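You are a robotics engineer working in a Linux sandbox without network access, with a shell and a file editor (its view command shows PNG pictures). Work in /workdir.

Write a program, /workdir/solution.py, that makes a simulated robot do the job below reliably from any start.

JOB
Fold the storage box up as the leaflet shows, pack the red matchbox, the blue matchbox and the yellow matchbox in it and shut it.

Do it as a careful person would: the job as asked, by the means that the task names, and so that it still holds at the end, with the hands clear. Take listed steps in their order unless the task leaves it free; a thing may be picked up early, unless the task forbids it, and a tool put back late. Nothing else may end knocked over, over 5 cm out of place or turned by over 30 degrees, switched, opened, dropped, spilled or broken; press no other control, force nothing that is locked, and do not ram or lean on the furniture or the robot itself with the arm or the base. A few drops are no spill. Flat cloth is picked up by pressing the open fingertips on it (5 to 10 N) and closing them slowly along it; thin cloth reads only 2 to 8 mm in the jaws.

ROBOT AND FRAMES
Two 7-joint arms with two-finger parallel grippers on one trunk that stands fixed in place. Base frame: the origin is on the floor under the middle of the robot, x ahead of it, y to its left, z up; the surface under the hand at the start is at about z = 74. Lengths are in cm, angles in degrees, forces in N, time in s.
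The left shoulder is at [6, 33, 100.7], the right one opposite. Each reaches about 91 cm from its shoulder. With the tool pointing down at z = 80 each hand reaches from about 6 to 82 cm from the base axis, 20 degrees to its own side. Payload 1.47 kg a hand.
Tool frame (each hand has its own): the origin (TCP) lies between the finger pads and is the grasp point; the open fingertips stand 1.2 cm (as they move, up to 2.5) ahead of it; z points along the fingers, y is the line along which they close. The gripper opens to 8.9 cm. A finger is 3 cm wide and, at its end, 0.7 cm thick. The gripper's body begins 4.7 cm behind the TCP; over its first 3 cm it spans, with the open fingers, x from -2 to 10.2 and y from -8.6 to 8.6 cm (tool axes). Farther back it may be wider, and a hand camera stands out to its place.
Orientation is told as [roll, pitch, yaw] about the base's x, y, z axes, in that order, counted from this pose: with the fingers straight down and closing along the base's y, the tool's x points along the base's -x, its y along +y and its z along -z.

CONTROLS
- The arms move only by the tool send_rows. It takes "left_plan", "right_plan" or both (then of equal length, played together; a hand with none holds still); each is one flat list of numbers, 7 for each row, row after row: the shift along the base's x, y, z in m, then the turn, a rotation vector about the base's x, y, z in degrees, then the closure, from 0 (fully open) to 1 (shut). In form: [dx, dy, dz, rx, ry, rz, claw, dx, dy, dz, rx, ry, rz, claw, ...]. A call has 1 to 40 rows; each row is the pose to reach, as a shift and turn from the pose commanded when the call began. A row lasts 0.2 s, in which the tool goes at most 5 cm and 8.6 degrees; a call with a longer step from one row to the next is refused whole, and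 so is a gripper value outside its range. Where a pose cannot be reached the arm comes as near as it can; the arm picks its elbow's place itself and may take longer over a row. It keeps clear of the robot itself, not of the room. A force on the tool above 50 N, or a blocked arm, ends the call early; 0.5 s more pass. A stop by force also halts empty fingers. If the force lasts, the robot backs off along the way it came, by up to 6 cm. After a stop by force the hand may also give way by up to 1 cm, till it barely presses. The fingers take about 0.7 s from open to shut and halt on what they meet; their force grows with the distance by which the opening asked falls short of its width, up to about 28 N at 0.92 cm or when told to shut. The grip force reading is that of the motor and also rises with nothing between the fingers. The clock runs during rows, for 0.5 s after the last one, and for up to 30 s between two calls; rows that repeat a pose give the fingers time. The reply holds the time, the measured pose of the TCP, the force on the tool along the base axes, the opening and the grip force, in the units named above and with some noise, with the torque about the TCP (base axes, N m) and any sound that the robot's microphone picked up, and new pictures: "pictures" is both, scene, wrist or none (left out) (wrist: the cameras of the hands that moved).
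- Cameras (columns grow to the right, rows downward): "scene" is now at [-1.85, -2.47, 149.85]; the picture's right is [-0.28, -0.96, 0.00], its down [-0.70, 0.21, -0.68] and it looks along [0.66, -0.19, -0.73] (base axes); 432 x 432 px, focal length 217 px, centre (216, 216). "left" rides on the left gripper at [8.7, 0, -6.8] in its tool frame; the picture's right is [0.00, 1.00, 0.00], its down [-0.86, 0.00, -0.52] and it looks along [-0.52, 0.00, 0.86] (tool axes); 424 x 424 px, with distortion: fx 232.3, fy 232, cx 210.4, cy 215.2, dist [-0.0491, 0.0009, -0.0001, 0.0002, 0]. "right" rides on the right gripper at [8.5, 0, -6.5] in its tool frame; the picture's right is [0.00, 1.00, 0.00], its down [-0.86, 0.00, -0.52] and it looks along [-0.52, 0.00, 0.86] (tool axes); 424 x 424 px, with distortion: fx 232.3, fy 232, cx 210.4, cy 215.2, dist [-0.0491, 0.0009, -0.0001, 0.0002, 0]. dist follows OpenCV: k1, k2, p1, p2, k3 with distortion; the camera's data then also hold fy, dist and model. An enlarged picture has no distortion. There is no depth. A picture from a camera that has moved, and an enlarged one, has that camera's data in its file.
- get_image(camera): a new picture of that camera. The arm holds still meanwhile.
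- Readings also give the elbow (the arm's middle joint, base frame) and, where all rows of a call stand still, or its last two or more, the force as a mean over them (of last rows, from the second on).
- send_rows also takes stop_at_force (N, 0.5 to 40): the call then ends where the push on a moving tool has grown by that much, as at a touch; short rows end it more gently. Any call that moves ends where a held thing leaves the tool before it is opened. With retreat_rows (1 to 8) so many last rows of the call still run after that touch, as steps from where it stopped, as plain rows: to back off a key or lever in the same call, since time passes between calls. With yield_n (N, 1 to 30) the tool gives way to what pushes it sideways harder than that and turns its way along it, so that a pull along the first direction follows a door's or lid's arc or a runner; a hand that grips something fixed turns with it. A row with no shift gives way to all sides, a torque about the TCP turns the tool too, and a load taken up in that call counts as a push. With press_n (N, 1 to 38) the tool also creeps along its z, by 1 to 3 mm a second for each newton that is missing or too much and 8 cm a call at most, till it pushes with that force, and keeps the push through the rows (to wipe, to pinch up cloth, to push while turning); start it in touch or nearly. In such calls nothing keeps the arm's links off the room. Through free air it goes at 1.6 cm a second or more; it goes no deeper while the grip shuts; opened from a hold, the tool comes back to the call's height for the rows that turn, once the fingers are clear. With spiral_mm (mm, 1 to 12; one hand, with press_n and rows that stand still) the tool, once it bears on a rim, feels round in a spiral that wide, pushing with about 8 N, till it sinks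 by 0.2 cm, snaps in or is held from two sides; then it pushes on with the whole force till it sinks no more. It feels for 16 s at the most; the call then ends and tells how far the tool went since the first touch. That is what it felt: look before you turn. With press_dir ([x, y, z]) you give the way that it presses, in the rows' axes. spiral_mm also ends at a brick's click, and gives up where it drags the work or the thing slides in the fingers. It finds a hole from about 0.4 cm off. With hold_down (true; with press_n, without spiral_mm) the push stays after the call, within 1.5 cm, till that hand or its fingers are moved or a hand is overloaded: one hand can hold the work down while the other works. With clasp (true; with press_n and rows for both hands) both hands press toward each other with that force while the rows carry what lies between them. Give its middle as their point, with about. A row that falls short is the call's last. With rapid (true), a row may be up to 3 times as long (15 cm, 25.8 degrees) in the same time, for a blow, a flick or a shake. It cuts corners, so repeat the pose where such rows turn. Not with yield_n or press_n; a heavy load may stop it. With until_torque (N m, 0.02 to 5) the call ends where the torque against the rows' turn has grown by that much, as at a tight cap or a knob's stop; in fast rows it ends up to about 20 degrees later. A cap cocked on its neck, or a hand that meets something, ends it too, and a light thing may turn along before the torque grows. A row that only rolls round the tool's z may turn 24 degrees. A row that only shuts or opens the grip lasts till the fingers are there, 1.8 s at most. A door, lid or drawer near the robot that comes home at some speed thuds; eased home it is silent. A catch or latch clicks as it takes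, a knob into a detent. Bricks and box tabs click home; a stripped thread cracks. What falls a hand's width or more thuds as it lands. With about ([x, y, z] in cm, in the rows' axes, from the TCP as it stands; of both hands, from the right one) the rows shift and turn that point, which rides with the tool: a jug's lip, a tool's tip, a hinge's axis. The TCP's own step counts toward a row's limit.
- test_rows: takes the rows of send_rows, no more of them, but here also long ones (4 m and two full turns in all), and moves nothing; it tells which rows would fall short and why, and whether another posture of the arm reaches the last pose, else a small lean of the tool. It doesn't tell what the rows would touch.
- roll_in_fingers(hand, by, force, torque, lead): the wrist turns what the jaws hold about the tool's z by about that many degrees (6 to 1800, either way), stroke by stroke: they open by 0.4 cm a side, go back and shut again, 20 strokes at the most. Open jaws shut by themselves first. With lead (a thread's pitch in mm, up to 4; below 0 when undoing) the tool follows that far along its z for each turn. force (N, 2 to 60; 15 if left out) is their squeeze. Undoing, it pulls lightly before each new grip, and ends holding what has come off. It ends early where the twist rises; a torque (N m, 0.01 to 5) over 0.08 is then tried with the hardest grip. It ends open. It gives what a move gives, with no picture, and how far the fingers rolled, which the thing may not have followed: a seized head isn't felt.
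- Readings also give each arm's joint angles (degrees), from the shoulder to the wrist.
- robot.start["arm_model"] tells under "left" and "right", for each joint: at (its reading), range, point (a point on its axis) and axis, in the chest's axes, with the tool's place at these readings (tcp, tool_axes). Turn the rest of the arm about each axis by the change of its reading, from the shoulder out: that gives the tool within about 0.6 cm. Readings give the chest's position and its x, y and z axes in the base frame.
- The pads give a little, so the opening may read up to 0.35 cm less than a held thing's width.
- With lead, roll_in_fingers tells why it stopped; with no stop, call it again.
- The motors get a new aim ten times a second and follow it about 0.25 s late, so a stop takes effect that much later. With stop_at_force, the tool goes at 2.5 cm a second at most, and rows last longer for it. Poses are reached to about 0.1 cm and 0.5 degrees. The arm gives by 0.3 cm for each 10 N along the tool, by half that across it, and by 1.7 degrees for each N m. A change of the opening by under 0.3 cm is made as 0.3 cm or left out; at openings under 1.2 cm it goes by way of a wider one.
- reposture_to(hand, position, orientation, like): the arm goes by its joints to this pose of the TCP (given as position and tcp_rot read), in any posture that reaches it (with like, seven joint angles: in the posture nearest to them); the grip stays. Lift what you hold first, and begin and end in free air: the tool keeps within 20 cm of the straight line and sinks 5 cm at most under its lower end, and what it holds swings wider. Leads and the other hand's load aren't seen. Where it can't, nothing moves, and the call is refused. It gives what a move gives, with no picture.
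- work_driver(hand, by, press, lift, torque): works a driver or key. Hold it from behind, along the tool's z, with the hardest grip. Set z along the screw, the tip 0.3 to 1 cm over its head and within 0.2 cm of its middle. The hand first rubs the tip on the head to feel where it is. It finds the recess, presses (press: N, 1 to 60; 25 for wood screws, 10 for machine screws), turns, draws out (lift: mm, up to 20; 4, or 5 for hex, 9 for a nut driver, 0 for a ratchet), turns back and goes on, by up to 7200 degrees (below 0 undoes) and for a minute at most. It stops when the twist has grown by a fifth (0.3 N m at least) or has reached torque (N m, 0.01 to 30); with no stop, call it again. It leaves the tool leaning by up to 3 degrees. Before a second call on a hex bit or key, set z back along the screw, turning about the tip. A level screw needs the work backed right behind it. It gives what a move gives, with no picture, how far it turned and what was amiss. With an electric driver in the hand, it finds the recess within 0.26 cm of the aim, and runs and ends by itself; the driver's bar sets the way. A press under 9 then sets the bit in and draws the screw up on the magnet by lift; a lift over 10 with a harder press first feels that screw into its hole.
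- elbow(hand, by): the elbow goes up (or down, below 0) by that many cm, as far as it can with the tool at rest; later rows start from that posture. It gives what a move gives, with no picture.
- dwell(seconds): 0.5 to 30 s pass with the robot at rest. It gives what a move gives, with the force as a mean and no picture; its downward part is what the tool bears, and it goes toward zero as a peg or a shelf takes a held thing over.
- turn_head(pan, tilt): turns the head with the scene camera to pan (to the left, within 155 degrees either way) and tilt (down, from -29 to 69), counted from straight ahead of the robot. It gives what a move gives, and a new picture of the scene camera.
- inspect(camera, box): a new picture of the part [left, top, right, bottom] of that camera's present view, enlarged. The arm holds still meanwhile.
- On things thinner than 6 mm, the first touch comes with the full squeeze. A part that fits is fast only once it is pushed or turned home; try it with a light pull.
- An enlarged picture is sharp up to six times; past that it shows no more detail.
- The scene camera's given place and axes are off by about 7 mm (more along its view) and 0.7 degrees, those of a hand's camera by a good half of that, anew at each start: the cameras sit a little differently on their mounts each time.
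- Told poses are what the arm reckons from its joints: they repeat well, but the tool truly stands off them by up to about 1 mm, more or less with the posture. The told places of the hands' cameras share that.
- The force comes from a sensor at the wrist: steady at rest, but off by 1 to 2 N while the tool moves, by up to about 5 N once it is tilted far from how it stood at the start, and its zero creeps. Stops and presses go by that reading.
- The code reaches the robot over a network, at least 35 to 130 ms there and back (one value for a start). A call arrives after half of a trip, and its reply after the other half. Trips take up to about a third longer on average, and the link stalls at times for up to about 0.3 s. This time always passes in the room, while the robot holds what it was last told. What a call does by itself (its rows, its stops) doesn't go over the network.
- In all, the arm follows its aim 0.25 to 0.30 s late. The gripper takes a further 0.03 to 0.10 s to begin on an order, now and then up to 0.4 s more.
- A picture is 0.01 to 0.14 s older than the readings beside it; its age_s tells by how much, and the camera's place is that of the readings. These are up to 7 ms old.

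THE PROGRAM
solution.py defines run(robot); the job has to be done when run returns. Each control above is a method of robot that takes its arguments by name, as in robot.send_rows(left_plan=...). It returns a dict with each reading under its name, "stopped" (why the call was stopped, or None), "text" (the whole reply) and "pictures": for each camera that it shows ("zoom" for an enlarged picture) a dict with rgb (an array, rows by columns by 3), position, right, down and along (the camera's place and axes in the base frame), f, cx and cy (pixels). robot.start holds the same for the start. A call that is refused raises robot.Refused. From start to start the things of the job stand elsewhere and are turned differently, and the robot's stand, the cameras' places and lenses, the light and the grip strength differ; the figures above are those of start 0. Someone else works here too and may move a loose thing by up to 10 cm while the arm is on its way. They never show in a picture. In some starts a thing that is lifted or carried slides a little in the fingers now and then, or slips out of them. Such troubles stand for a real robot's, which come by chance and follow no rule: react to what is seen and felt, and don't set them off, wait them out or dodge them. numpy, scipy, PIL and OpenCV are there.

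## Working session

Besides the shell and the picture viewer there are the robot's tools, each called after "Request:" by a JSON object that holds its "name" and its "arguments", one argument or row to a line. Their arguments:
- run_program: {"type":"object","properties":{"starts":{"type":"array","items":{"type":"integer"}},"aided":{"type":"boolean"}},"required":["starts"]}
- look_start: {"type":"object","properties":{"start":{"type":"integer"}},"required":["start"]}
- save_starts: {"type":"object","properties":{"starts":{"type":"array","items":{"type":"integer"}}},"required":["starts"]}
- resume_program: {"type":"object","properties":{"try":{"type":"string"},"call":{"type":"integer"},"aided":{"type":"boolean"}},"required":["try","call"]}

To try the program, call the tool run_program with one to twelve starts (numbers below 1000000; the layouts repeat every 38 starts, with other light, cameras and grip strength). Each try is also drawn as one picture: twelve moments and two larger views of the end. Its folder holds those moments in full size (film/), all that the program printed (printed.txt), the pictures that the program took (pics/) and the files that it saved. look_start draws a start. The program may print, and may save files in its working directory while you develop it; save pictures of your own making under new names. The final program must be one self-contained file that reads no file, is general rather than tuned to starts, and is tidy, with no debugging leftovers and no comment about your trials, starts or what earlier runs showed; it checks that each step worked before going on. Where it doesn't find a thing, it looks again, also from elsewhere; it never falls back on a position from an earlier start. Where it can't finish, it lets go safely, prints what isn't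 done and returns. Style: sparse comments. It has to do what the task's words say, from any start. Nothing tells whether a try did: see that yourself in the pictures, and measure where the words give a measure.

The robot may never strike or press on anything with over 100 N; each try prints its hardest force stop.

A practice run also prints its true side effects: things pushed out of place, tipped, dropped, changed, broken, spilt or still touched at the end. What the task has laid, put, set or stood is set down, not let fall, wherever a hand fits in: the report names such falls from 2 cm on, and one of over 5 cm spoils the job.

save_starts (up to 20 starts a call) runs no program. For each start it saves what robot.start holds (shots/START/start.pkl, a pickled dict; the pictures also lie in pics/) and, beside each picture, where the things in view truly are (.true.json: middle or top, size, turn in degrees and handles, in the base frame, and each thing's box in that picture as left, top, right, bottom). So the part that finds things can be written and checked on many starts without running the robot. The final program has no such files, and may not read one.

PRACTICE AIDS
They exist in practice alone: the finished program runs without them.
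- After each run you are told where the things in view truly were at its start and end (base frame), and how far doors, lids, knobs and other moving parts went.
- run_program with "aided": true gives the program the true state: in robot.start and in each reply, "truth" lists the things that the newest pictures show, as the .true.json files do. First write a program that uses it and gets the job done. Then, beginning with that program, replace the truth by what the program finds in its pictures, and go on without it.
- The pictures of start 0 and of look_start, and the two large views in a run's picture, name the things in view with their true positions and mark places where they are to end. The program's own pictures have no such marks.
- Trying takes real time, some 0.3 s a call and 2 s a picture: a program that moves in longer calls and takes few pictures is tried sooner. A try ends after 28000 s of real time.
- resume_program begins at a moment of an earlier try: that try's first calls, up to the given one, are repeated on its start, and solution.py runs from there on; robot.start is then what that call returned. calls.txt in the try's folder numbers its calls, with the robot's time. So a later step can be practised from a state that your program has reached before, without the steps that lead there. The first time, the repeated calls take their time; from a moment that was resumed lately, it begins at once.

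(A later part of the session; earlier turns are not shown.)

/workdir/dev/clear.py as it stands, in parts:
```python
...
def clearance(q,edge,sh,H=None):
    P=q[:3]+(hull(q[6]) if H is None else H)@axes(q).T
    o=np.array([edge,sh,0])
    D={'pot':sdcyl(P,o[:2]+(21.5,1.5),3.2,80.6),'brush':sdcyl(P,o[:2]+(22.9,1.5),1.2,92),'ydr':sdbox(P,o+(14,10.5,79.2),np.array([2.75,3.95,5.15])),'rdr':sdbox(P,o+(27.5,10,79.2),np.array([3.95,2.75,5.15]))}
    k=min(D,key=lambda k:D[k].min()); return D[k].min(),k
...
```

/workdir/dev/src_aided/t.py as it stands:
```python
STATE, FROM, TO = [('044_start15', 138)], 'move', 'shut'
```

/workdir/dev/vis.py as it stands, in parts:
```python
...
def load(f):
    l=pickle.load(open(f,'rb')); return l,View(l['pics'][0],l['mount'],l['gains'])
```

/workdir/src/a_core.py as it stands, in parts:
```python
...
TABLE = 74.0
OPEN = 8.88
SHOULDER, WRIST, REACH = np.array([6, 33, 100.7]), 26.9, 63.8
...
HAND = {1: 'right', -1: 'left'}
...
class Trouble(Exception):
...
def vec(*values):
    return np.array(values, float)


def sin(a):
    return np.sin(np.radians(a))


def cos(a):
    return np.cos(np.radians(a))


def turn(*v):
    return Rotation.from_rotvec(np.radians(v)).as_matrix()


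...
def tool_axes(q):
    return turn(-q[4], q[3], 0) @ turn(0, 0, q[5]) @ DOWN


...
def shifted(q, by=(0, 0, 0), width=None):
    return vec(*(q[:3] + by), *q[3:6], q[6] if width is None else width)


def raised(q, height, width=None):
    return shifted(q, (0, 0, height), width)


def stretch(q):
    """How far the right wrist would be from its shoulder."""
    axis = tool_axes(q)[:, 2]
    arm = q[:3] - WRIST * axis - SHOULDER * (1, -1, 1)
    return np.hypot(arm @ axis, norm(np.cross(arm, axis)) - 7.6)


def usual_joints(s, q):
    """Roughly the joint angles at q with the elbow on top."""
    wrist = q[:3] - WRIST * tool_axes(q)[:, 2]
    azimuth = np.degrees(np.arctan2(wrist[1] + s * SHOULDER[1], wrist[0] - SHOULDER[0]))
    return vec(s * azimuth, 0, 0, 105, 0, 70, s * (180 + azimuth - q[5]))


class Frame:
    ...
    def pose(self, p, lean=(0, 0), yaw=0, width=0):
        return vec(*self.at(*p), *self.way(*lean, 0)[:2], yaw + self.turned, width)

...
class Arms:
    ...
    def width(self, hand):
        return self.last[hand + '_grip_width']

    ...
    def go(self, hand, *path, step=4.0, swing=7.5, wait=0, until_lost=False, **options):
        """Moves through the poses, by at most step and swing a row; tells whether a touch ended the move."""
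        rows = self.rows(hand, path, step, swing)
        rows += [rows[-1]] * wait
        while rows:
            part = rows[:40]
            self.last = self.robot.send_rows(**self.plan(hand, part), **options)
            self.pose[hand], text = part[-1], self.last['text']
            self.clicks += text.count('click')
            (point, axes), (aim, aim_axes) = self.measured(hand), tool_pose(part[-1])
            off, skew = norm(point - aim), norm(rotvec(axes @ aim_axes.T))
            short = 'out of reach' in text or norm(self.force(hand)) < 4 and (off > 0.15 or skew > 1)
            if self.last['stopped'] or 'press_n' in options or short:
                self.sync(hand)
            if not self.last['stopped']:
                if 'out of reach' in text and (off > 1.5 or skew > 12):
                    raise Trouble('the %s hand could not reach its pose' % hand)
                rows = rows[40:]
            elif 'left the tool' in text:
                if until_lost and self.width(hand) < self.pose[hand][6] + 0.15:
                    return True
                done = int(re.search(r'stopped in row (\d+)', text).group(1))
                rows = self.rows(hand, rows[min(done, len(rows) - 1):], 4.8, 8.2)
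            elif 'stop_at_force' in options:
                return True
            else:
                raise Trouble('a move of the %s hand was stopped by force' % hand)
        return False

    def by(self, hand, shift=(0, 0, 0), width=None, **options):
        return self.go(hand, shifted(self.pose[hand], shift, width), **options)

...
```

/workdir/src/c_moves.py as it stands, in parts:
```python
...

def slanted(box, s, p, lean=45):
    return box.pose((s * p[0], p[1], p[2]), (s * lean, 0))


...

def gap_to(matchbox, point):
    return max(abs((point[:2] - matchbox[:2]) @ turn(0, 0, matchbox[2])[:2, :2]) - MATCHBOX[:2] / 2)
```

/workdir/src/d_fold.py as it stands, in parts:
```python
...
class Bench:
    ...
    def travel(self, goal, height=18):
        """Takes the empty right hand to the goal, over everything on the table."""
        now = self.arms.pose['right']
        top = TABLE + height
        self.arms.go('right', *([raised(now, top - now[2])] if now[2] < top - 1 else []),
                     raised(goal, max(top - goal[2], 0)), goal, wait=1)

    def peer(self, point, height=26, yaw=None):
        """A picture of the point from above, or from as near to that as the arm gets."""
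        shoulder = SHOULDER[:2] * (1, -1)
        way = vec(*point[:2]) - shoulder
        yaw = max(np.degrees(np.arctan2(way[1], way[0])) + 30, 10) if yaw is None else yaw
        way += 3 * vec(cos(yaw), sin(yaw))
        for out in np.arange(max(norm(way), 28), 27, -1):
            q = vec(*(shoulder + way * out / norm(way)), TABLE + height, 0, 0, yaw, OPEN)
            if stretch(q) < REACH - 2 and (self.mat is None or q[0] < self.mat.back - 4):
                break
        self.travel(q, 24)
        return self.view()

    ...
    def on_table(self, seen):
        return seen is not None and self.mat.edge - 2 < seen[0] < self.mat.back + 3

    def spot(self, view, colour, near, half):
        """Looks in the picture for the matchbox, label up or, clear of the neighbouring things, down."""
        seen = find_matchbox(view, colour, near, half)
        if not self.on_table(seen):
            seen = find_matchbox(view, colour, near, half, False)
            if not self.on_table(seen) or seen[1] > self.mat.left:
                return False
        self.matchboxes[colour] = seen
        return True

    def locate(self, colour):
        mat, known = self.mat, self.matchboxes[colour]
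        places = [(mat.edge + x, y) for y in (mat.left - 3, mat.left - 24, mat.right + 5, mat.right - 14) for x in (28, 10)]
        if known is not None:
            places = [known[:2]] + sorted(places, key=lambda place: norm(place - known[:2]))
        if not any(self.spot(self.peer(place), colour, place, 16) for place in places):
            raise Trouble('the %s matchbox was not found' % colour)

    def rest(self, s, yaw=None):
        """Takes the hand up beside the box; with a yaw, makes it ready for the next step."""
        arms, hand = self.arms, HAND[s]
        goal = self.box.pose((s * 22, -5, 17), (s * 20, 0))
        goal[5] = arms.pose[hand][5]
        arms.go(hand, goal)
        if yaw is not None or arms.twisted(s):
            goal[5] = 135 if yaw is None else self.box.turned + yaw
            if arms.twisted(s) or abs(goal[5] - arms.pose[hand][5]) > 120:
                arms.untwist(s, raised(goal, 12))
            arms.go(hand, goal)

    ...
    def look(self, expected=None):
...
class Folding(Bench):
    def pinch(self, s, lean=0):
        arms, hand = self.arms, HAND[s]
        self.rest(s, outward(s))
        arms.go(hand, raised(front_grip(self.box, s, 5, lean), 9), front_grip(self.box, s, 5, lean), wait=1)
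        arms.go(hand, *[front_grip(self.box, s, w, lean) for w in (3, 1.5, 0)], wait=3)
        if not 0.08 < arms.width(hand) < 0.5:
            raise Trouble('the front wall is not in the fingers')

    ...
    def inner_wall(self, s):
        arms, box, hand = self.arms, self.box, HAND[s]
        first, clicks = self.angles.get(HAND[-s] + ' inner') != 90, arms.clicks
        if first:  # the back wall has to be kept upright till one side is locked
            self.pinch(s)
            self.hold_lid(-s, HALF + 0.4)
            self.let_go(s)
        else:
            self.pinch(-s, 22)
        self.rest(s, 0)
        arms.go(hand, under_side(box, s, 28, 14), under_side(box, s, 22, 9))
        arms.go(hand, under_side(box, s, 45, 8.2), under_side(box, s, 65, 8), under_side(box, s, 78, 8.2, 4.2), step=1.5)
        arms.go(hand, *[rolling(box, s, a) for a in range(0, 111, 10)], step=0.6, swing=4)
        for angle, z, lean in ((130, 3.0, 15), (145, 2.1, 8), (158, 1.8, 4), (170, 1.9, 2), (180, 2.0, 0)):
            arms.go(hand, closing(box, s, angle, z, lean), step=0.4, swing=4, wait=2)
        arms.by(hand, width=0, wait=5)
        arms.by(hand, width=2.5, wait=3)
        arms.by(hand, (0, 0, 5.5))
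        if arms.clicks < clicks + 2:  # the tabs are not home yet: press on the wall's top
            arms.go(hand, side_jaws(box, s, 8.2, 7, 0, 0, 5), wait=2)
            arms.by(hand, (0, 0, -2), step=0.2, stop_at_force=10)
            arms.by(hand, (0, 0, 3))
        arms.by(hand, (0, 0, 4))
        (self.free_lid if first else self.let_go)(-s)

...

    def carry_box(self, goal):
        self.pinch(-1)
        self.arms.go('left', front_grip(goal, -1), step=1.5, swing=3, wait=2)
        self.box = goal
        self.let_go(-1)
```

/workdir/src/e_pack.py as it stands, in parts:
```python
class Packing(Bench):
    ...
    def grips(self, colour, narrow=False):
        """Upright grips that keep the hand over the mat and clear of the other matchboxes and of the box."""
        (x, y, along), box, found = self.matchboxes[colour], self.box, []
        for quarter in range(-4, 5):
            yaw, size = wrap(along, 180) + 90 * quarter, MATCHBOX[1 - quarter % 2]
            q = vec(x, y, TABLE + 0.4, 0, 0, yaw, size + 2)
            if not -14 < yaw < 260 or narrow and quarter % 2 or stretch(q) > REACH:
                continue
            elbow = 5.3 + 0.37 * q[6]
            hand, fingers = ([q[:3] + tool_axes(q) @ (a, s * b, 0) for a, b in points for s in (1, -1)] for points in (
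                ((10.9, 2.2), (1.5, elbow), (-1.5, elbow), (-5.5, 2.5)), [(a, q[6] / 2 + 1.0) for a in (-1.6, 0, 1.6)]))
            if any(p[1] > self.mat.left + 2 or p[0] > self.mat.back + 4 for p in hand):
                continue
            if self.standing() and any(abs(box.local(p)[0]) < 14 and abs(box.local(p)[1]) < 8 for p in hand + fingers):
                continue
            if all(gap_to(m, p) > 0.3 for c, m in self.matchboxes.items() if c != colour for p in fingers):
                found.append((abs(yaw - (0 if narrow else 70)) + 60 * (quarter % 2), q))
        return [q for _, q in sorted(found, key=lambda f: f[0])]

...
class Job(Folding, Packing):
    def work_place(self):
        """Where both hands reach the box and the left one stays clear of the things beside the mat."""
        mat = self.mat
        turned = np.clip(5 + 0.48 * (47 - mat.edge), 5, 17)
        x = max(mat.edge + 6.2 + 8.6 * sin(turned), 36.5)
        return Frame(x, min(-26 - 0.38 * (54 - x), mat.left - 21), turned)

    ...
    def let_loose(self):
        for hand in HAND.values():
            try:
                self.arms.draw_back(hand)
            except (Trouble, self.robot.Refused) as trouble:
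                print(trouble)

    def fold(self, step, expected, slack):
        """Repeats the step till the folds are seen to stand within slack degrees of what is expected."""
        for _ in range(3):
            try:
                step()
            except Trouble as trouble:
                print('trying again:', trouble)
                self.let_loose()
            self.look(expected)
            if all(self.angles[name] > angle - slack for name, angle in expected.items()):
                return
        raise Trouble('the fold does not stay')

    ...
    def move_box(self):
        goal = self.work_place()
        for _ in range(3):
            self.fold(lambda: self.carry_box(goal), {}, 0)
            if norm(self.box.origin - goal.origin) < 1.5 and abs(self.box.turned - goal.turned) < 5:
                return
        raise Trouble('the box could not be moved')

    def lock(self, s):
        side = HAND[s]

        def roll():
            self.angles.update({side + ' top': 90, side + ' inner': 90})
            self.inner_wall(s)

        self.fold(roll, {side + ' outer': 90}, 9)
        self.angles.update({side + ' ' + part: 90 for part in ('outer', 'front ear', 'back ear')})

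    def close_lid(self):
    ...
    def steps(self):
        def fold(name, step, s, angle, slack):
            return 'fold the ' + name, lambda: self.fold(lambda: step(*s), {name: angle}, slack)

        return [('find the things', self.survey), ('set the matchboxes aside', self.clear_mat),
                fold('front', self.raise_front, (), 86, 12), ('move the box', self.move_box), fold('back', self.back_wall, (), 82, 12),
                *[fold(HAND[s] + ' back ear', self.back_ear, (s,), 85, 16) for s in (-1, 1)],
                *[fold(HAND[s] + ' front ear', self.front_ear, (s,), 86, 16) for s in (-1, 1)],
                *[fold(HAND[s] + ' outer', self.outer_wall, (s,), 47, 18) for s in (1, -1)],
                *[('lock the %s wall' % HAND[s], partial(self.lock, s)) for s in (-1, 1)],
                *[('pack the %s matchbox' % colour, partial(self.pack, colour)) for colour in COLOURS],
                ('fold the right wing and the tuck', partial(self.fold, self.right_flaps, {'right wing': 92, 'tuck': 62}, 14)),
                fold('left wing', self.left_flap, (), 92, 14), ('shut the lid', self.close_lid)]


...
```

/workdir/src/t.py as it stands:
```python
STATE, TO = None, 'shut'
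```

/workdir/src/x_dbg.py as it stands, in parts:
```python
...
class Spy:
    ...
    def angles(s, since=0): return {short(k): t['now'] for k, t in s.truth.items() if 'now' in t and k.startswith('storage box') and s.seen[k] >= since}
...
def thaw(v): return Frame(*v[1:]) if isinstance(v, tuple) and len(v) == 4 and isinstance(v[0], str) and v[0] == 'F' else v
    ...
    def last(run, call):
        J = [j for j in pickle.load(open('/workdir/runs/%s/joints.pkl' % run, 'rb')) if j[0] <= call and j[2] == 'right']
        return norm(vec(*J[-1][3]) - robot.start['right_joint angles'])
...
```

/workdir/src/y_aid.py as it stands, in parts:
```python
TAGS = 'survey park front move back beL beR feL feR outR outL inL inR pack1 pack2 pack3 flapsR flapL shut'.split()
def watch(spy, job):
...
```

View /workdir/tmp/m.png

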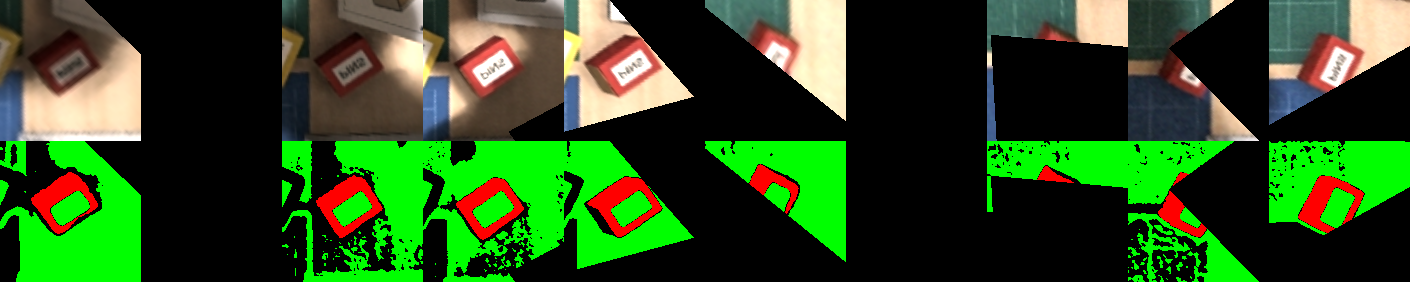

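```bash
cd /workdir; python3 - <<'EOF'
def sub(p,*pairs):
    s=open(p).read()
    for a,b in pairs:
        assert s.count(a)==1,(p,a)
        s=s.replace(a,b)
    open(p,'w').write(s)
sub('src/a_core.py',
("""def usual_joints(s, q):
    \"\"\"Roughly the joint angles at q with the elbow on top.\"\"\"
    wrist = q[:3] - WRIST * tool_axes(q)[:, 2]
    azimuth = np.degrees(np.arctan2(wrist[1] + s * SHOULDER[1], wrist[0] - SHOULDER[0]))
    return vec(s * azimuth, 0, 0, 105, 0, 70, s * (180 + azimuth - q[5]))
""","""def bearing(point, s=1):
    \"\"\"The direction of the point from the shoulder.\"\"\"
    return np.degrees(np.arctan2(point[1] + s * SHOULDER[1], point[0] - SHOULDER[0]))


def within_reach(q):
    while stretch(q) > REACH - 1:
        q = shifted(q, -0.5 * heading(bearing(q)))
    return q


def usual_joints(s, q):
    \"\"\"Roughly the joint angles at q with the elbow on top.\"\"\"
    a = bearing(q[:3] - WRIST * tool_axes(q)[:, 2], s)
    return vec(s * a, 0, 0, 105, 0, 70, s * (180 + a - q[5]))
"""),
("""def turn(*v):""","""def heading(a):
    return vec(cos(a), sin(a), 0)


def turn(*v):"""),
("""        rows += [rows[-1]] * wait
        while rows:
""","""        rows += [rows[-1]] * wait
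        for _ in range(len(rows) // 40 + 6):
"""),
("""            if not self.last['stopped']:
                if 'out of reach' in text and (off > 1.5 or skew > 12):
                    raise Trouble('the %s hand could not reach its pose' % hand)
                rows = rows[40:]
            elif 'left the tool' in text:
                if until_lost and self.width(hand) < self.pose[hand][6] + 0.15:
                    return True
                done = int(re.search(r'stopped in row (\\d+)', text).group(1))
                rows = self.rows(hand, rows[min(done, len(rows) - 1):], 4.8, 8.2)
            elif 'stop_at_force' in options:
                return True
            else:
                raise Trouble('a move of the %s hand was stopped by force' % hand)
        return False
""","""            if 'left the tool' in text and until_lost and self.width(hand) < self.pose[hand][6] + 0.15:
                return True
            if 'left the tool' in text or 'out of reach' in text and (off > 1.5 or skew > 12):
                done = min(max(map(int, re.findall(r'row (\\d+)', text))), len(part))
                self.pose[hand][6] = part[done - 1][6]
                rows = self.rows(hand, rows[min(done, len(rows) - 1):], 4.8, 8.2)
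            elif self.last['stopped']:
                if 'stop_at_force' not in options:
                    raise Trouble('a move of the %s hand was stopped by force' % hand)
                return True
            elif len(rows) > 40:
                rows = rows[40:]
            else:
                return False
        raise Trouble('the %s hand could not reach its pose' % hand)
"""),
("self.pose[hand], text = part[-1], self.last['text']","self.pose[hand], text = part[-1].copy(), self.last['text']"))
sub('src/d_fold.py',
("""        self.arms.go('right', *([raised(now, top - now[2])] if now[2] < top - 1 else []),
                     raised(goal, max(top - goal[2], 0)), goal, wait=1)
""","""        self.arms.go('right', *[within_reach(raised(q, top - q[2])) for q in (now, goal) if q[2] < top - 1], goal, wait=1)
"""),
("""        shoulder = SHOULDER[:2] * (1, -1)
        way = vec(*point[:2]) - shoulder
        yaw = max(np.degrees(np.arctan2(way[1], way[0])) + 30, 10) if yaw is None else yaw
        way += 3 * vec(cos(yaw), sin(yaw))
        for out in np.arange(max(norm(way), 28), 27, -1):
            q = vec(*(shoulder + way * out / norm(way)), TABLE + height, 0, 0, yaw, OPEN)
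            if stretch(q) < REACH - 2 and (self.mat is None or q[0] < self.mat.back - 4):
                break
""","""        aimed = yaw is None
        yaw = max(bearing(point) + 25, 10) if aimed else yaw
        above = vec(max(point[0], 32), point[1], TABLE + height) + 3 * heading(yaw)
        for short in range(60):
            way = heading(bearing(above))
            q = vec(*(above - short * way), *-way[:2] * min(1.3 * short, 22) * aimed, yaw, OPEN)
            if stretch(q) < REACH - 2 and (self.mat is None or q[0] < self.mat.back - 4):
                break
"""),
("""        return seen is not None and self.mat.edge - 2 < seen[0] < self.mat.back + 3""",
 """        return seen is not None and self.mat.edge - 2 < seen[0] < self.mat.back + 10"""),
("""            if not self.on_table(seen) or seen[1] > self.mat.left:""","""            if not self.on_table(seen) or seen[1] > self.mat.left or seen[0] > self.mat.back:"""),
("for x in (28, 10)]","for x in (34, 12)]"),
("self.spot(self.peer(place), colour, place, 16)","self.spot(self.peer(place), colour, place, 18)"),
("((130, 3.0, 15), (145, 2.1, 8), (158, 1.8, 4), (170, 1.9, 2), (180, 2.0, 0))","((130, 3, 15), (145, 2, 8), (155, 1.3, 4), (163, 1, 2), (171, 1, 2), (180, 1, 2))"),
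("""        arms.by(hand, width=2.5, wait=3)
        arms.by(hand, (0, 0, 5.5))
""","""        arms.by(hand, width=2.5, wait=3)
        arms.by(hand, (0, 0, 6.5))
"""),
("""    def carry_box(self, goal):
        self.pinch(-1)
""","""    def carry_box(self, goal):
        self.arms.go('right', resting(goal, 1, self.arms.pose['right'][5]))
        self.pinch(-1)
"""),
("""        goal = self.box.pose((s * 22, -5, 17), (s * 20, 0))
        goal[5] = arms.pose[hand][5]
""","""        goal = resting(self.box, s, arms.pose[hand][5])
"""))
sub('src/c_moves.py',
("""def slanted(""","""def resting(box, s, yaw):
    return box.pose((s * 22, -5, 17), (s * 20, 0), yaw - box.turned)


def slanted("""),
("""

def gap_to(""","""
def gap_to("""))
sub('src/e_pack.py',
("""                found.append((abs(yaw - (0 if narrow else 70)) + 60 * (quarter % 2), q))""",
 """                found.append((abs(yaw - (0 if narrow else 70)) + 60 * (quarter % 2) + 6 * max(bearing(q) + 8 - yaw, 0), q))"""),
("""        goal = self.work_place()
        for _ in range(3):
            self.fold(lambda: self.carry_box(goal), {}, 0)
            if norm(self.box.origin - goal.origin) < 1.5 and abs(self.box.turned - goal.turned) < 5:
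                return
        raise Trouble('the box could not be moved')
""","""        goal = self.work_place()
        for _ in range(4):
            if norm(self.box.origin - goal.origin) < 2 and -5 < self.box.turned - goal.turned < 3:
                return
            self.attempt(partial(self.carry_box, goal))
            self.look()
        raise Trouble('the box could not be moved')
"""),
("""    def fold(self, step, expected, slack):
        \"\"\"Repeats the step till the folds are seen to stand within slack degrees of what is expected.\"\"\"
        for _ in range(3):
            try:
                step()
            except Trouble as trouble:
                print('trying again:', trouble)
                self.let_loose()
            self.look(expected)
""","""    def attempt(self, step):
        try:
            step()
        except Trouble as trouble:
            print('Starting a step again because %s.' % trouble)
            self.let_loose()

    def fold(self, step, expected, slack):
        \"\"\"Repeats the step till the folds are seen to stand within slack degrees of what is expected.\"\"\"
        for _ in range(3):
            if 'front' not in expected:
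                self.move_box()
            self.attempt(step)
            self.look(expected)
"""),
("""        side = HAND[s]

        def roll():
            self.angles.update({side + ' top': 90, side + ' inner': 90})
            self.inner_wall(s)

        self.fold(roll, {side + ' outer': 90}, 9)
        self.angles.update({side + ' ' + part: 90 for part in ('outer', 'front ear', 'back ear')})
""","""        \"\"\"Repeats the roll till both tabs have clicked; a wall that isn't locked springs out again.\"\"\"
        clicks = self.arms.clicks
        for _ in range(3):
            self.move_box()
            self.attempt(partial(self.inner_wall, s))
            locked = self.arms.clicks >= clicks + 2
            parts = dict.fromkeys(('outer', 'top', 'inner', 'front ear', 'back ear'), 90) if locked else dict(outer=46, top=58, inner=38)
            self.angles.update({HAND[s] + ' ' + part: angle for part, angle in parts.items()})
            self.look()
            if locked:
                return
        raise Trouble('the tabs do not go into their slots')
"""),
("fold('front', self.raise_front, (), 86, 12), ('move the box', self.move_box), fold('back'","fold('front', self.raise_front, (), 86, 12), fold('back'"),
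("turned = np.clip(5 + 0.48 * (47 - mat.edge), 5, 17)","turned = np.clip(5 + 0.48 * (47 - mat.edge), 5, 15)"))
sub('src/y_aid.py',("front move back","front back"))
EOF
./mk.sh src/y_aid.py src/t.py; cat > dev/clr.py <<'EOF'
import sys; sys.path.insert(0,'dev'); sys.path.insert(0,'.')
import pickle,numpy as np, solution as S, clear
from types import SimpleNamespace
run=sys.argv[1]; L=pickle.load(open(f'runs/{run}/poses.pkl','rb'))
import glob
states=sorted((int(f.split('_')[-1][:-4]),pickle.load(open(f,'rb'))['box']) for f in glob.glob(f'runs/{run}/state_*.pkl'))
P=[]
for n,tag,h,q in L:
    if h=='left' and tag not in('survey','park','front','move'):
        b=S.thaw([b for k,b in states if k<n][-1]); r=S.turn(0,0,-b.turned)
        P.append((tag,r@(q[:3]-b.origin),(r@(*q[3:5],0))[:2],q[5]-b.turned,q[6]))
P=P[::2]
def ev(x,y,t,edge,sh):
    r=S.turn(0,0,t); best=(99,)
    for tag,p,l,yaw,w in P:
        q=np.r_[r@p+(x,y,74),(r@(*l,0))[:2],yaw+t,w]
        if q[1]<-16+sh-8: continue
        best=min(best,(*clear.clearance(q,edge,sh),tag))
    return '%.1f %s %s'%best
for edge,sh in ((22,0),(27,0),(27,5),(32,0),(37,0),(42,0),(47,0),(47,5)):
    j=S.Job.__new__(S.Job); j.mat=SimpleNamespace(edge=edge,left=sh-4.7); w=j.work_place()
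    print(edge,sh,w.origin[:2].round(1),'%.0f'%w.turned,[ev(*w.origin[:2]+(0,dy),w.turned+dt,edge,sh) for dy,dt in((0,0),(0,-4),(1.5,0))])
EOF
python3 dev/clr.py 057_start0
```

```text
22 0 [ 36.5 -32.6] 15 ['3.6 brush flapL', '2.1 brush flapL', '2.5 brush flapL']
27 0 [ 36.5 -32.6] 15 ['6.9 brush flapL', '5.7 brush flapL', '6.2 brush flapL']
27 5 [ 36.5 -32.6] 15 ['10.4 brush flapL', '9.1 brush flapL', '9.2 brush flapL']
32 0 [ 40.  -31.3] 12 ['6.6 brush flapL', '5.2 brush flapL', '6.1 brush flapL']
37 0 [ 44.7 -29.5] 10 ['5.3 brush flapL', '3.6 ydr outL', '4.9 brush flapL']
42 0 [ 49.3 -27.8] 7 ['4.2 brush flapL', '2.2 ydr outL', '3.8 brush flapL']
47 0 [ 53.9 -26. ] 5 ['3.1 brush flapL', '0.9 ydr outL', '2.5 ydr beL']
47 5 [ 53.9 -26. ] 5 ['4.5 ydr outL', '3.3 ydr outL', '3.8 ydr outL']
```

```bash
cd /workdir; cat runs/*/printed.txt runs/*/trace.txt 2>/dev/null | grep -o 'as the arm can.*' | sed -E 's/[0-9]+(\.[0-9]+)?/N/g' | cut -c1-150 | sort | uniq -c | sort -rn | head -8; cat runs/*/printed.txt runs/*/trace.txt | grep -o '.\{60\}left the tool.\{0,80\}' | sed -E 's/[0-9]+(\.[0-9]+)?/N/g' | sort | uniq -c | sort -rn | head -3; for s in 15 8 0 6 19 9; do grep -E '^#' runs/057_start$s/trace.txt | awk '{printf "%s:%s ", $3, $4}'; echo; done; grep -h '^@.* box .* err' runs/057_start{0,8,9}/trace.txt | grep -v mat | awk '$3=="front"||$3=="park"' | cut -c1-80 | head -40
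```

```text
     25 as the arm can: row N (row N: the arm would meet the other arm; short by N cm and N degrees)
     22 as the arm can: row N (row N: the arm is stretched; short by N cm and N degrees)
     10 as the arm can: row N (row N: joint N at its end (N is at the shoulder); short by N cm and N degrees)
      4 as the arm can: row N (row N: the arm would meet the robot's body; short by N cm and N degrees)
      3 as the arm can: row N (row N: the arm is stretched; short by N cm and N degrees) left joints allow a turn about the tool's z of: [N, -N] right joints 
      3 as the arm can: row N (row N: joint N, N at its end (N is at the shoulder); short by N cm and N degrees)
      2 as the arm can: row N (row N: joint N at its end (N is at the shoulder); short by N cm and N degrees) left joints allow a turn about the tool's z of: 
      1 as the arm can: row N (row N: joint N, N at its end (N is at the shoulder); short by N cm and N degrees
      3     N inR r stopped in row N (right hand): the held thing left the tool; the commanded pose is now the measured one
      2 ] F[-N -N.  -N] wN  ow N (left hand): the held thing left the tool; the commanded pose is now the measured one
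      2 ] F[-N  N  N. ] wN  w N (right hand): the held thing left the tool; the commanded pose is now the measured one
survey:t0 park:t15 front:t127 move:t212 back:t237 beL:t327 beR:t386 feL:t439 feR:t479 outR:t521 outL:t565 inL:t610 inR:t758 pack1:t816 pack2:t846 pack3:t872 flapsR:t902 flapL:t955 end:t1077 
survey:t0 park:t15 front:t130 move:t229 back:t257 beL:t348 beR:t399 feL:t454 feR:t503 outR:t539 outL:t573 inL:t619 inR:t699 pack1:t756 pack2:t788 pack3:t825 flapsR:t855 flapL:t898 shut:t953 end:t997 
survey:t0 park:t20 front:t125 move:t217 back:t236 beL:t329 beR:t379 feL:t434 feR:t480 outR:t515 outL:t547 inL:t597 inR:t677 pack1:t735 pack2:t829 pack3:t866 flapsR:t900 flapL:t942 shut:t994 end:t1039 
survey:t0 park:t15 front:t147 move:t252 back:t280 beL:t369 beR:t420 feL:t474 feR:t521 outR:t560 outL:t594 inL:t642 inR:t716 pack1:t882 pack2:t912 pack3:t940 flapsR:t971 end:t1100 
survey:t0 park:t14 front:t82 move:t197 back:t218 beL:t312 beR:t362 feL:t418 feR:t464 outR:t497 outL:t529 inL:t618 inR:t704 pack1:t803 pack2:t832 end:t853 
survey:t0 park:t15 front:t131 move:t218 back:t239 beL:t331 beR:t391 feL:t447 feR:t494 outR:t527 outL:t562 inL:t612 inR:t689 pack1:t749 pack2:t780 pack3:t819 flapsR:t849 flapL:t893 shut:t947 end:t994 
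@ 42 park box [ 48.3 -34. ] 5 err [-0.  -0.1] -0 
@ 51 park box [ 45.6 -28. ] -0 err [ 0.  -0.1] -0 
@ 77 front box [ 45.6 -27.9] -0 err [ 0. -0.] -0 
@ 86 front box [ 44.1 -21. ] 0 err [-0. -0.] 0 
@ 94 front box [ 43.2 -20.5] -0 err [ 0. -0.] -0 
@ 115 front box [ 43.6 -20.5] -2 err [-0.  -0.1] 1 FW=87/86
@ 38 park box [ 42.1 -28.4] -7 err [-0.  -0.2] -0 
@ 46 park box [ 35.8 -24.4] -0 err [-0.  -0.2] -0 
@ 72 front box [ 35.7 -24.5] -0 err [-0.1 -0.3] -0 
@ 80 front box [ 34.6 -17.7] 0 err [ 0.  -0.3] 0 
@ 88 front box [ 33.5 -14.7] 0 err [-0.  -0.2] 0 
@ 112 front box [ 33.9 -14.7] -1 err [ 0.  -0.3] 1 FW=91/86
@ 39 park box [ 53.9 -32.8] 9 err [-0.  0.] 1 
@ 47 park box [ 49.8 -27.4] -2 err [-0.  -0.1] 0 
@ 73 front box [ 49.8 -27.4] -1 err [-0.  -0.1] 1 
@ 81 front box [ 48.6 -20.7] 0 err [-0. -0.] 0 
@ 104 front box [ 49.  -20.6] -2 err [-0.1 -0. ] 0 FW=90/84
```

```bash
cd /workdir; cat > dev/sub.py <<'EOF'
def sub(p,*pairs):
    s=open('/workdir/src/'+p).read()
    for a,b in pairs:
        assert s.count(a)==1,(p,s.count(a),a)
        s=s.replace(a,b)
    open('/workdir/src/'+p,'w').write(s)
EOF
python3 - <<'EOF'
import sys; sys.path.insert(0,'dev')
from sub import sub
sub('e_pack.py',
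("""            if 'front' not in expected:
                self.move_box()
""","""            self.move_box()
"""),
("""        goal = self.work_place()
        for _ in range(4):
            if norm(self.box.origin - goal.origin) < 2 and -5 < self.box.turned - goal.turned < 3:
""","""        \"\"\"Takes the box by its front wall, where that stands free, to the work place.\"\"\"
        if self.angles.get('front', 0) < 74 or self.angles.get('lid', 0) > 10:
            return
        goal = self.work_place()
        for _ in range(4):
            if norm(self.box.origin - goal.origin) < 2 and abs(self.box.turned - goal.turned) < 3.5:
"""))
EOF
./mk.sh src/y_aid.py src/t.py; python3 -c "import solution"
```

```text
(no output)
```

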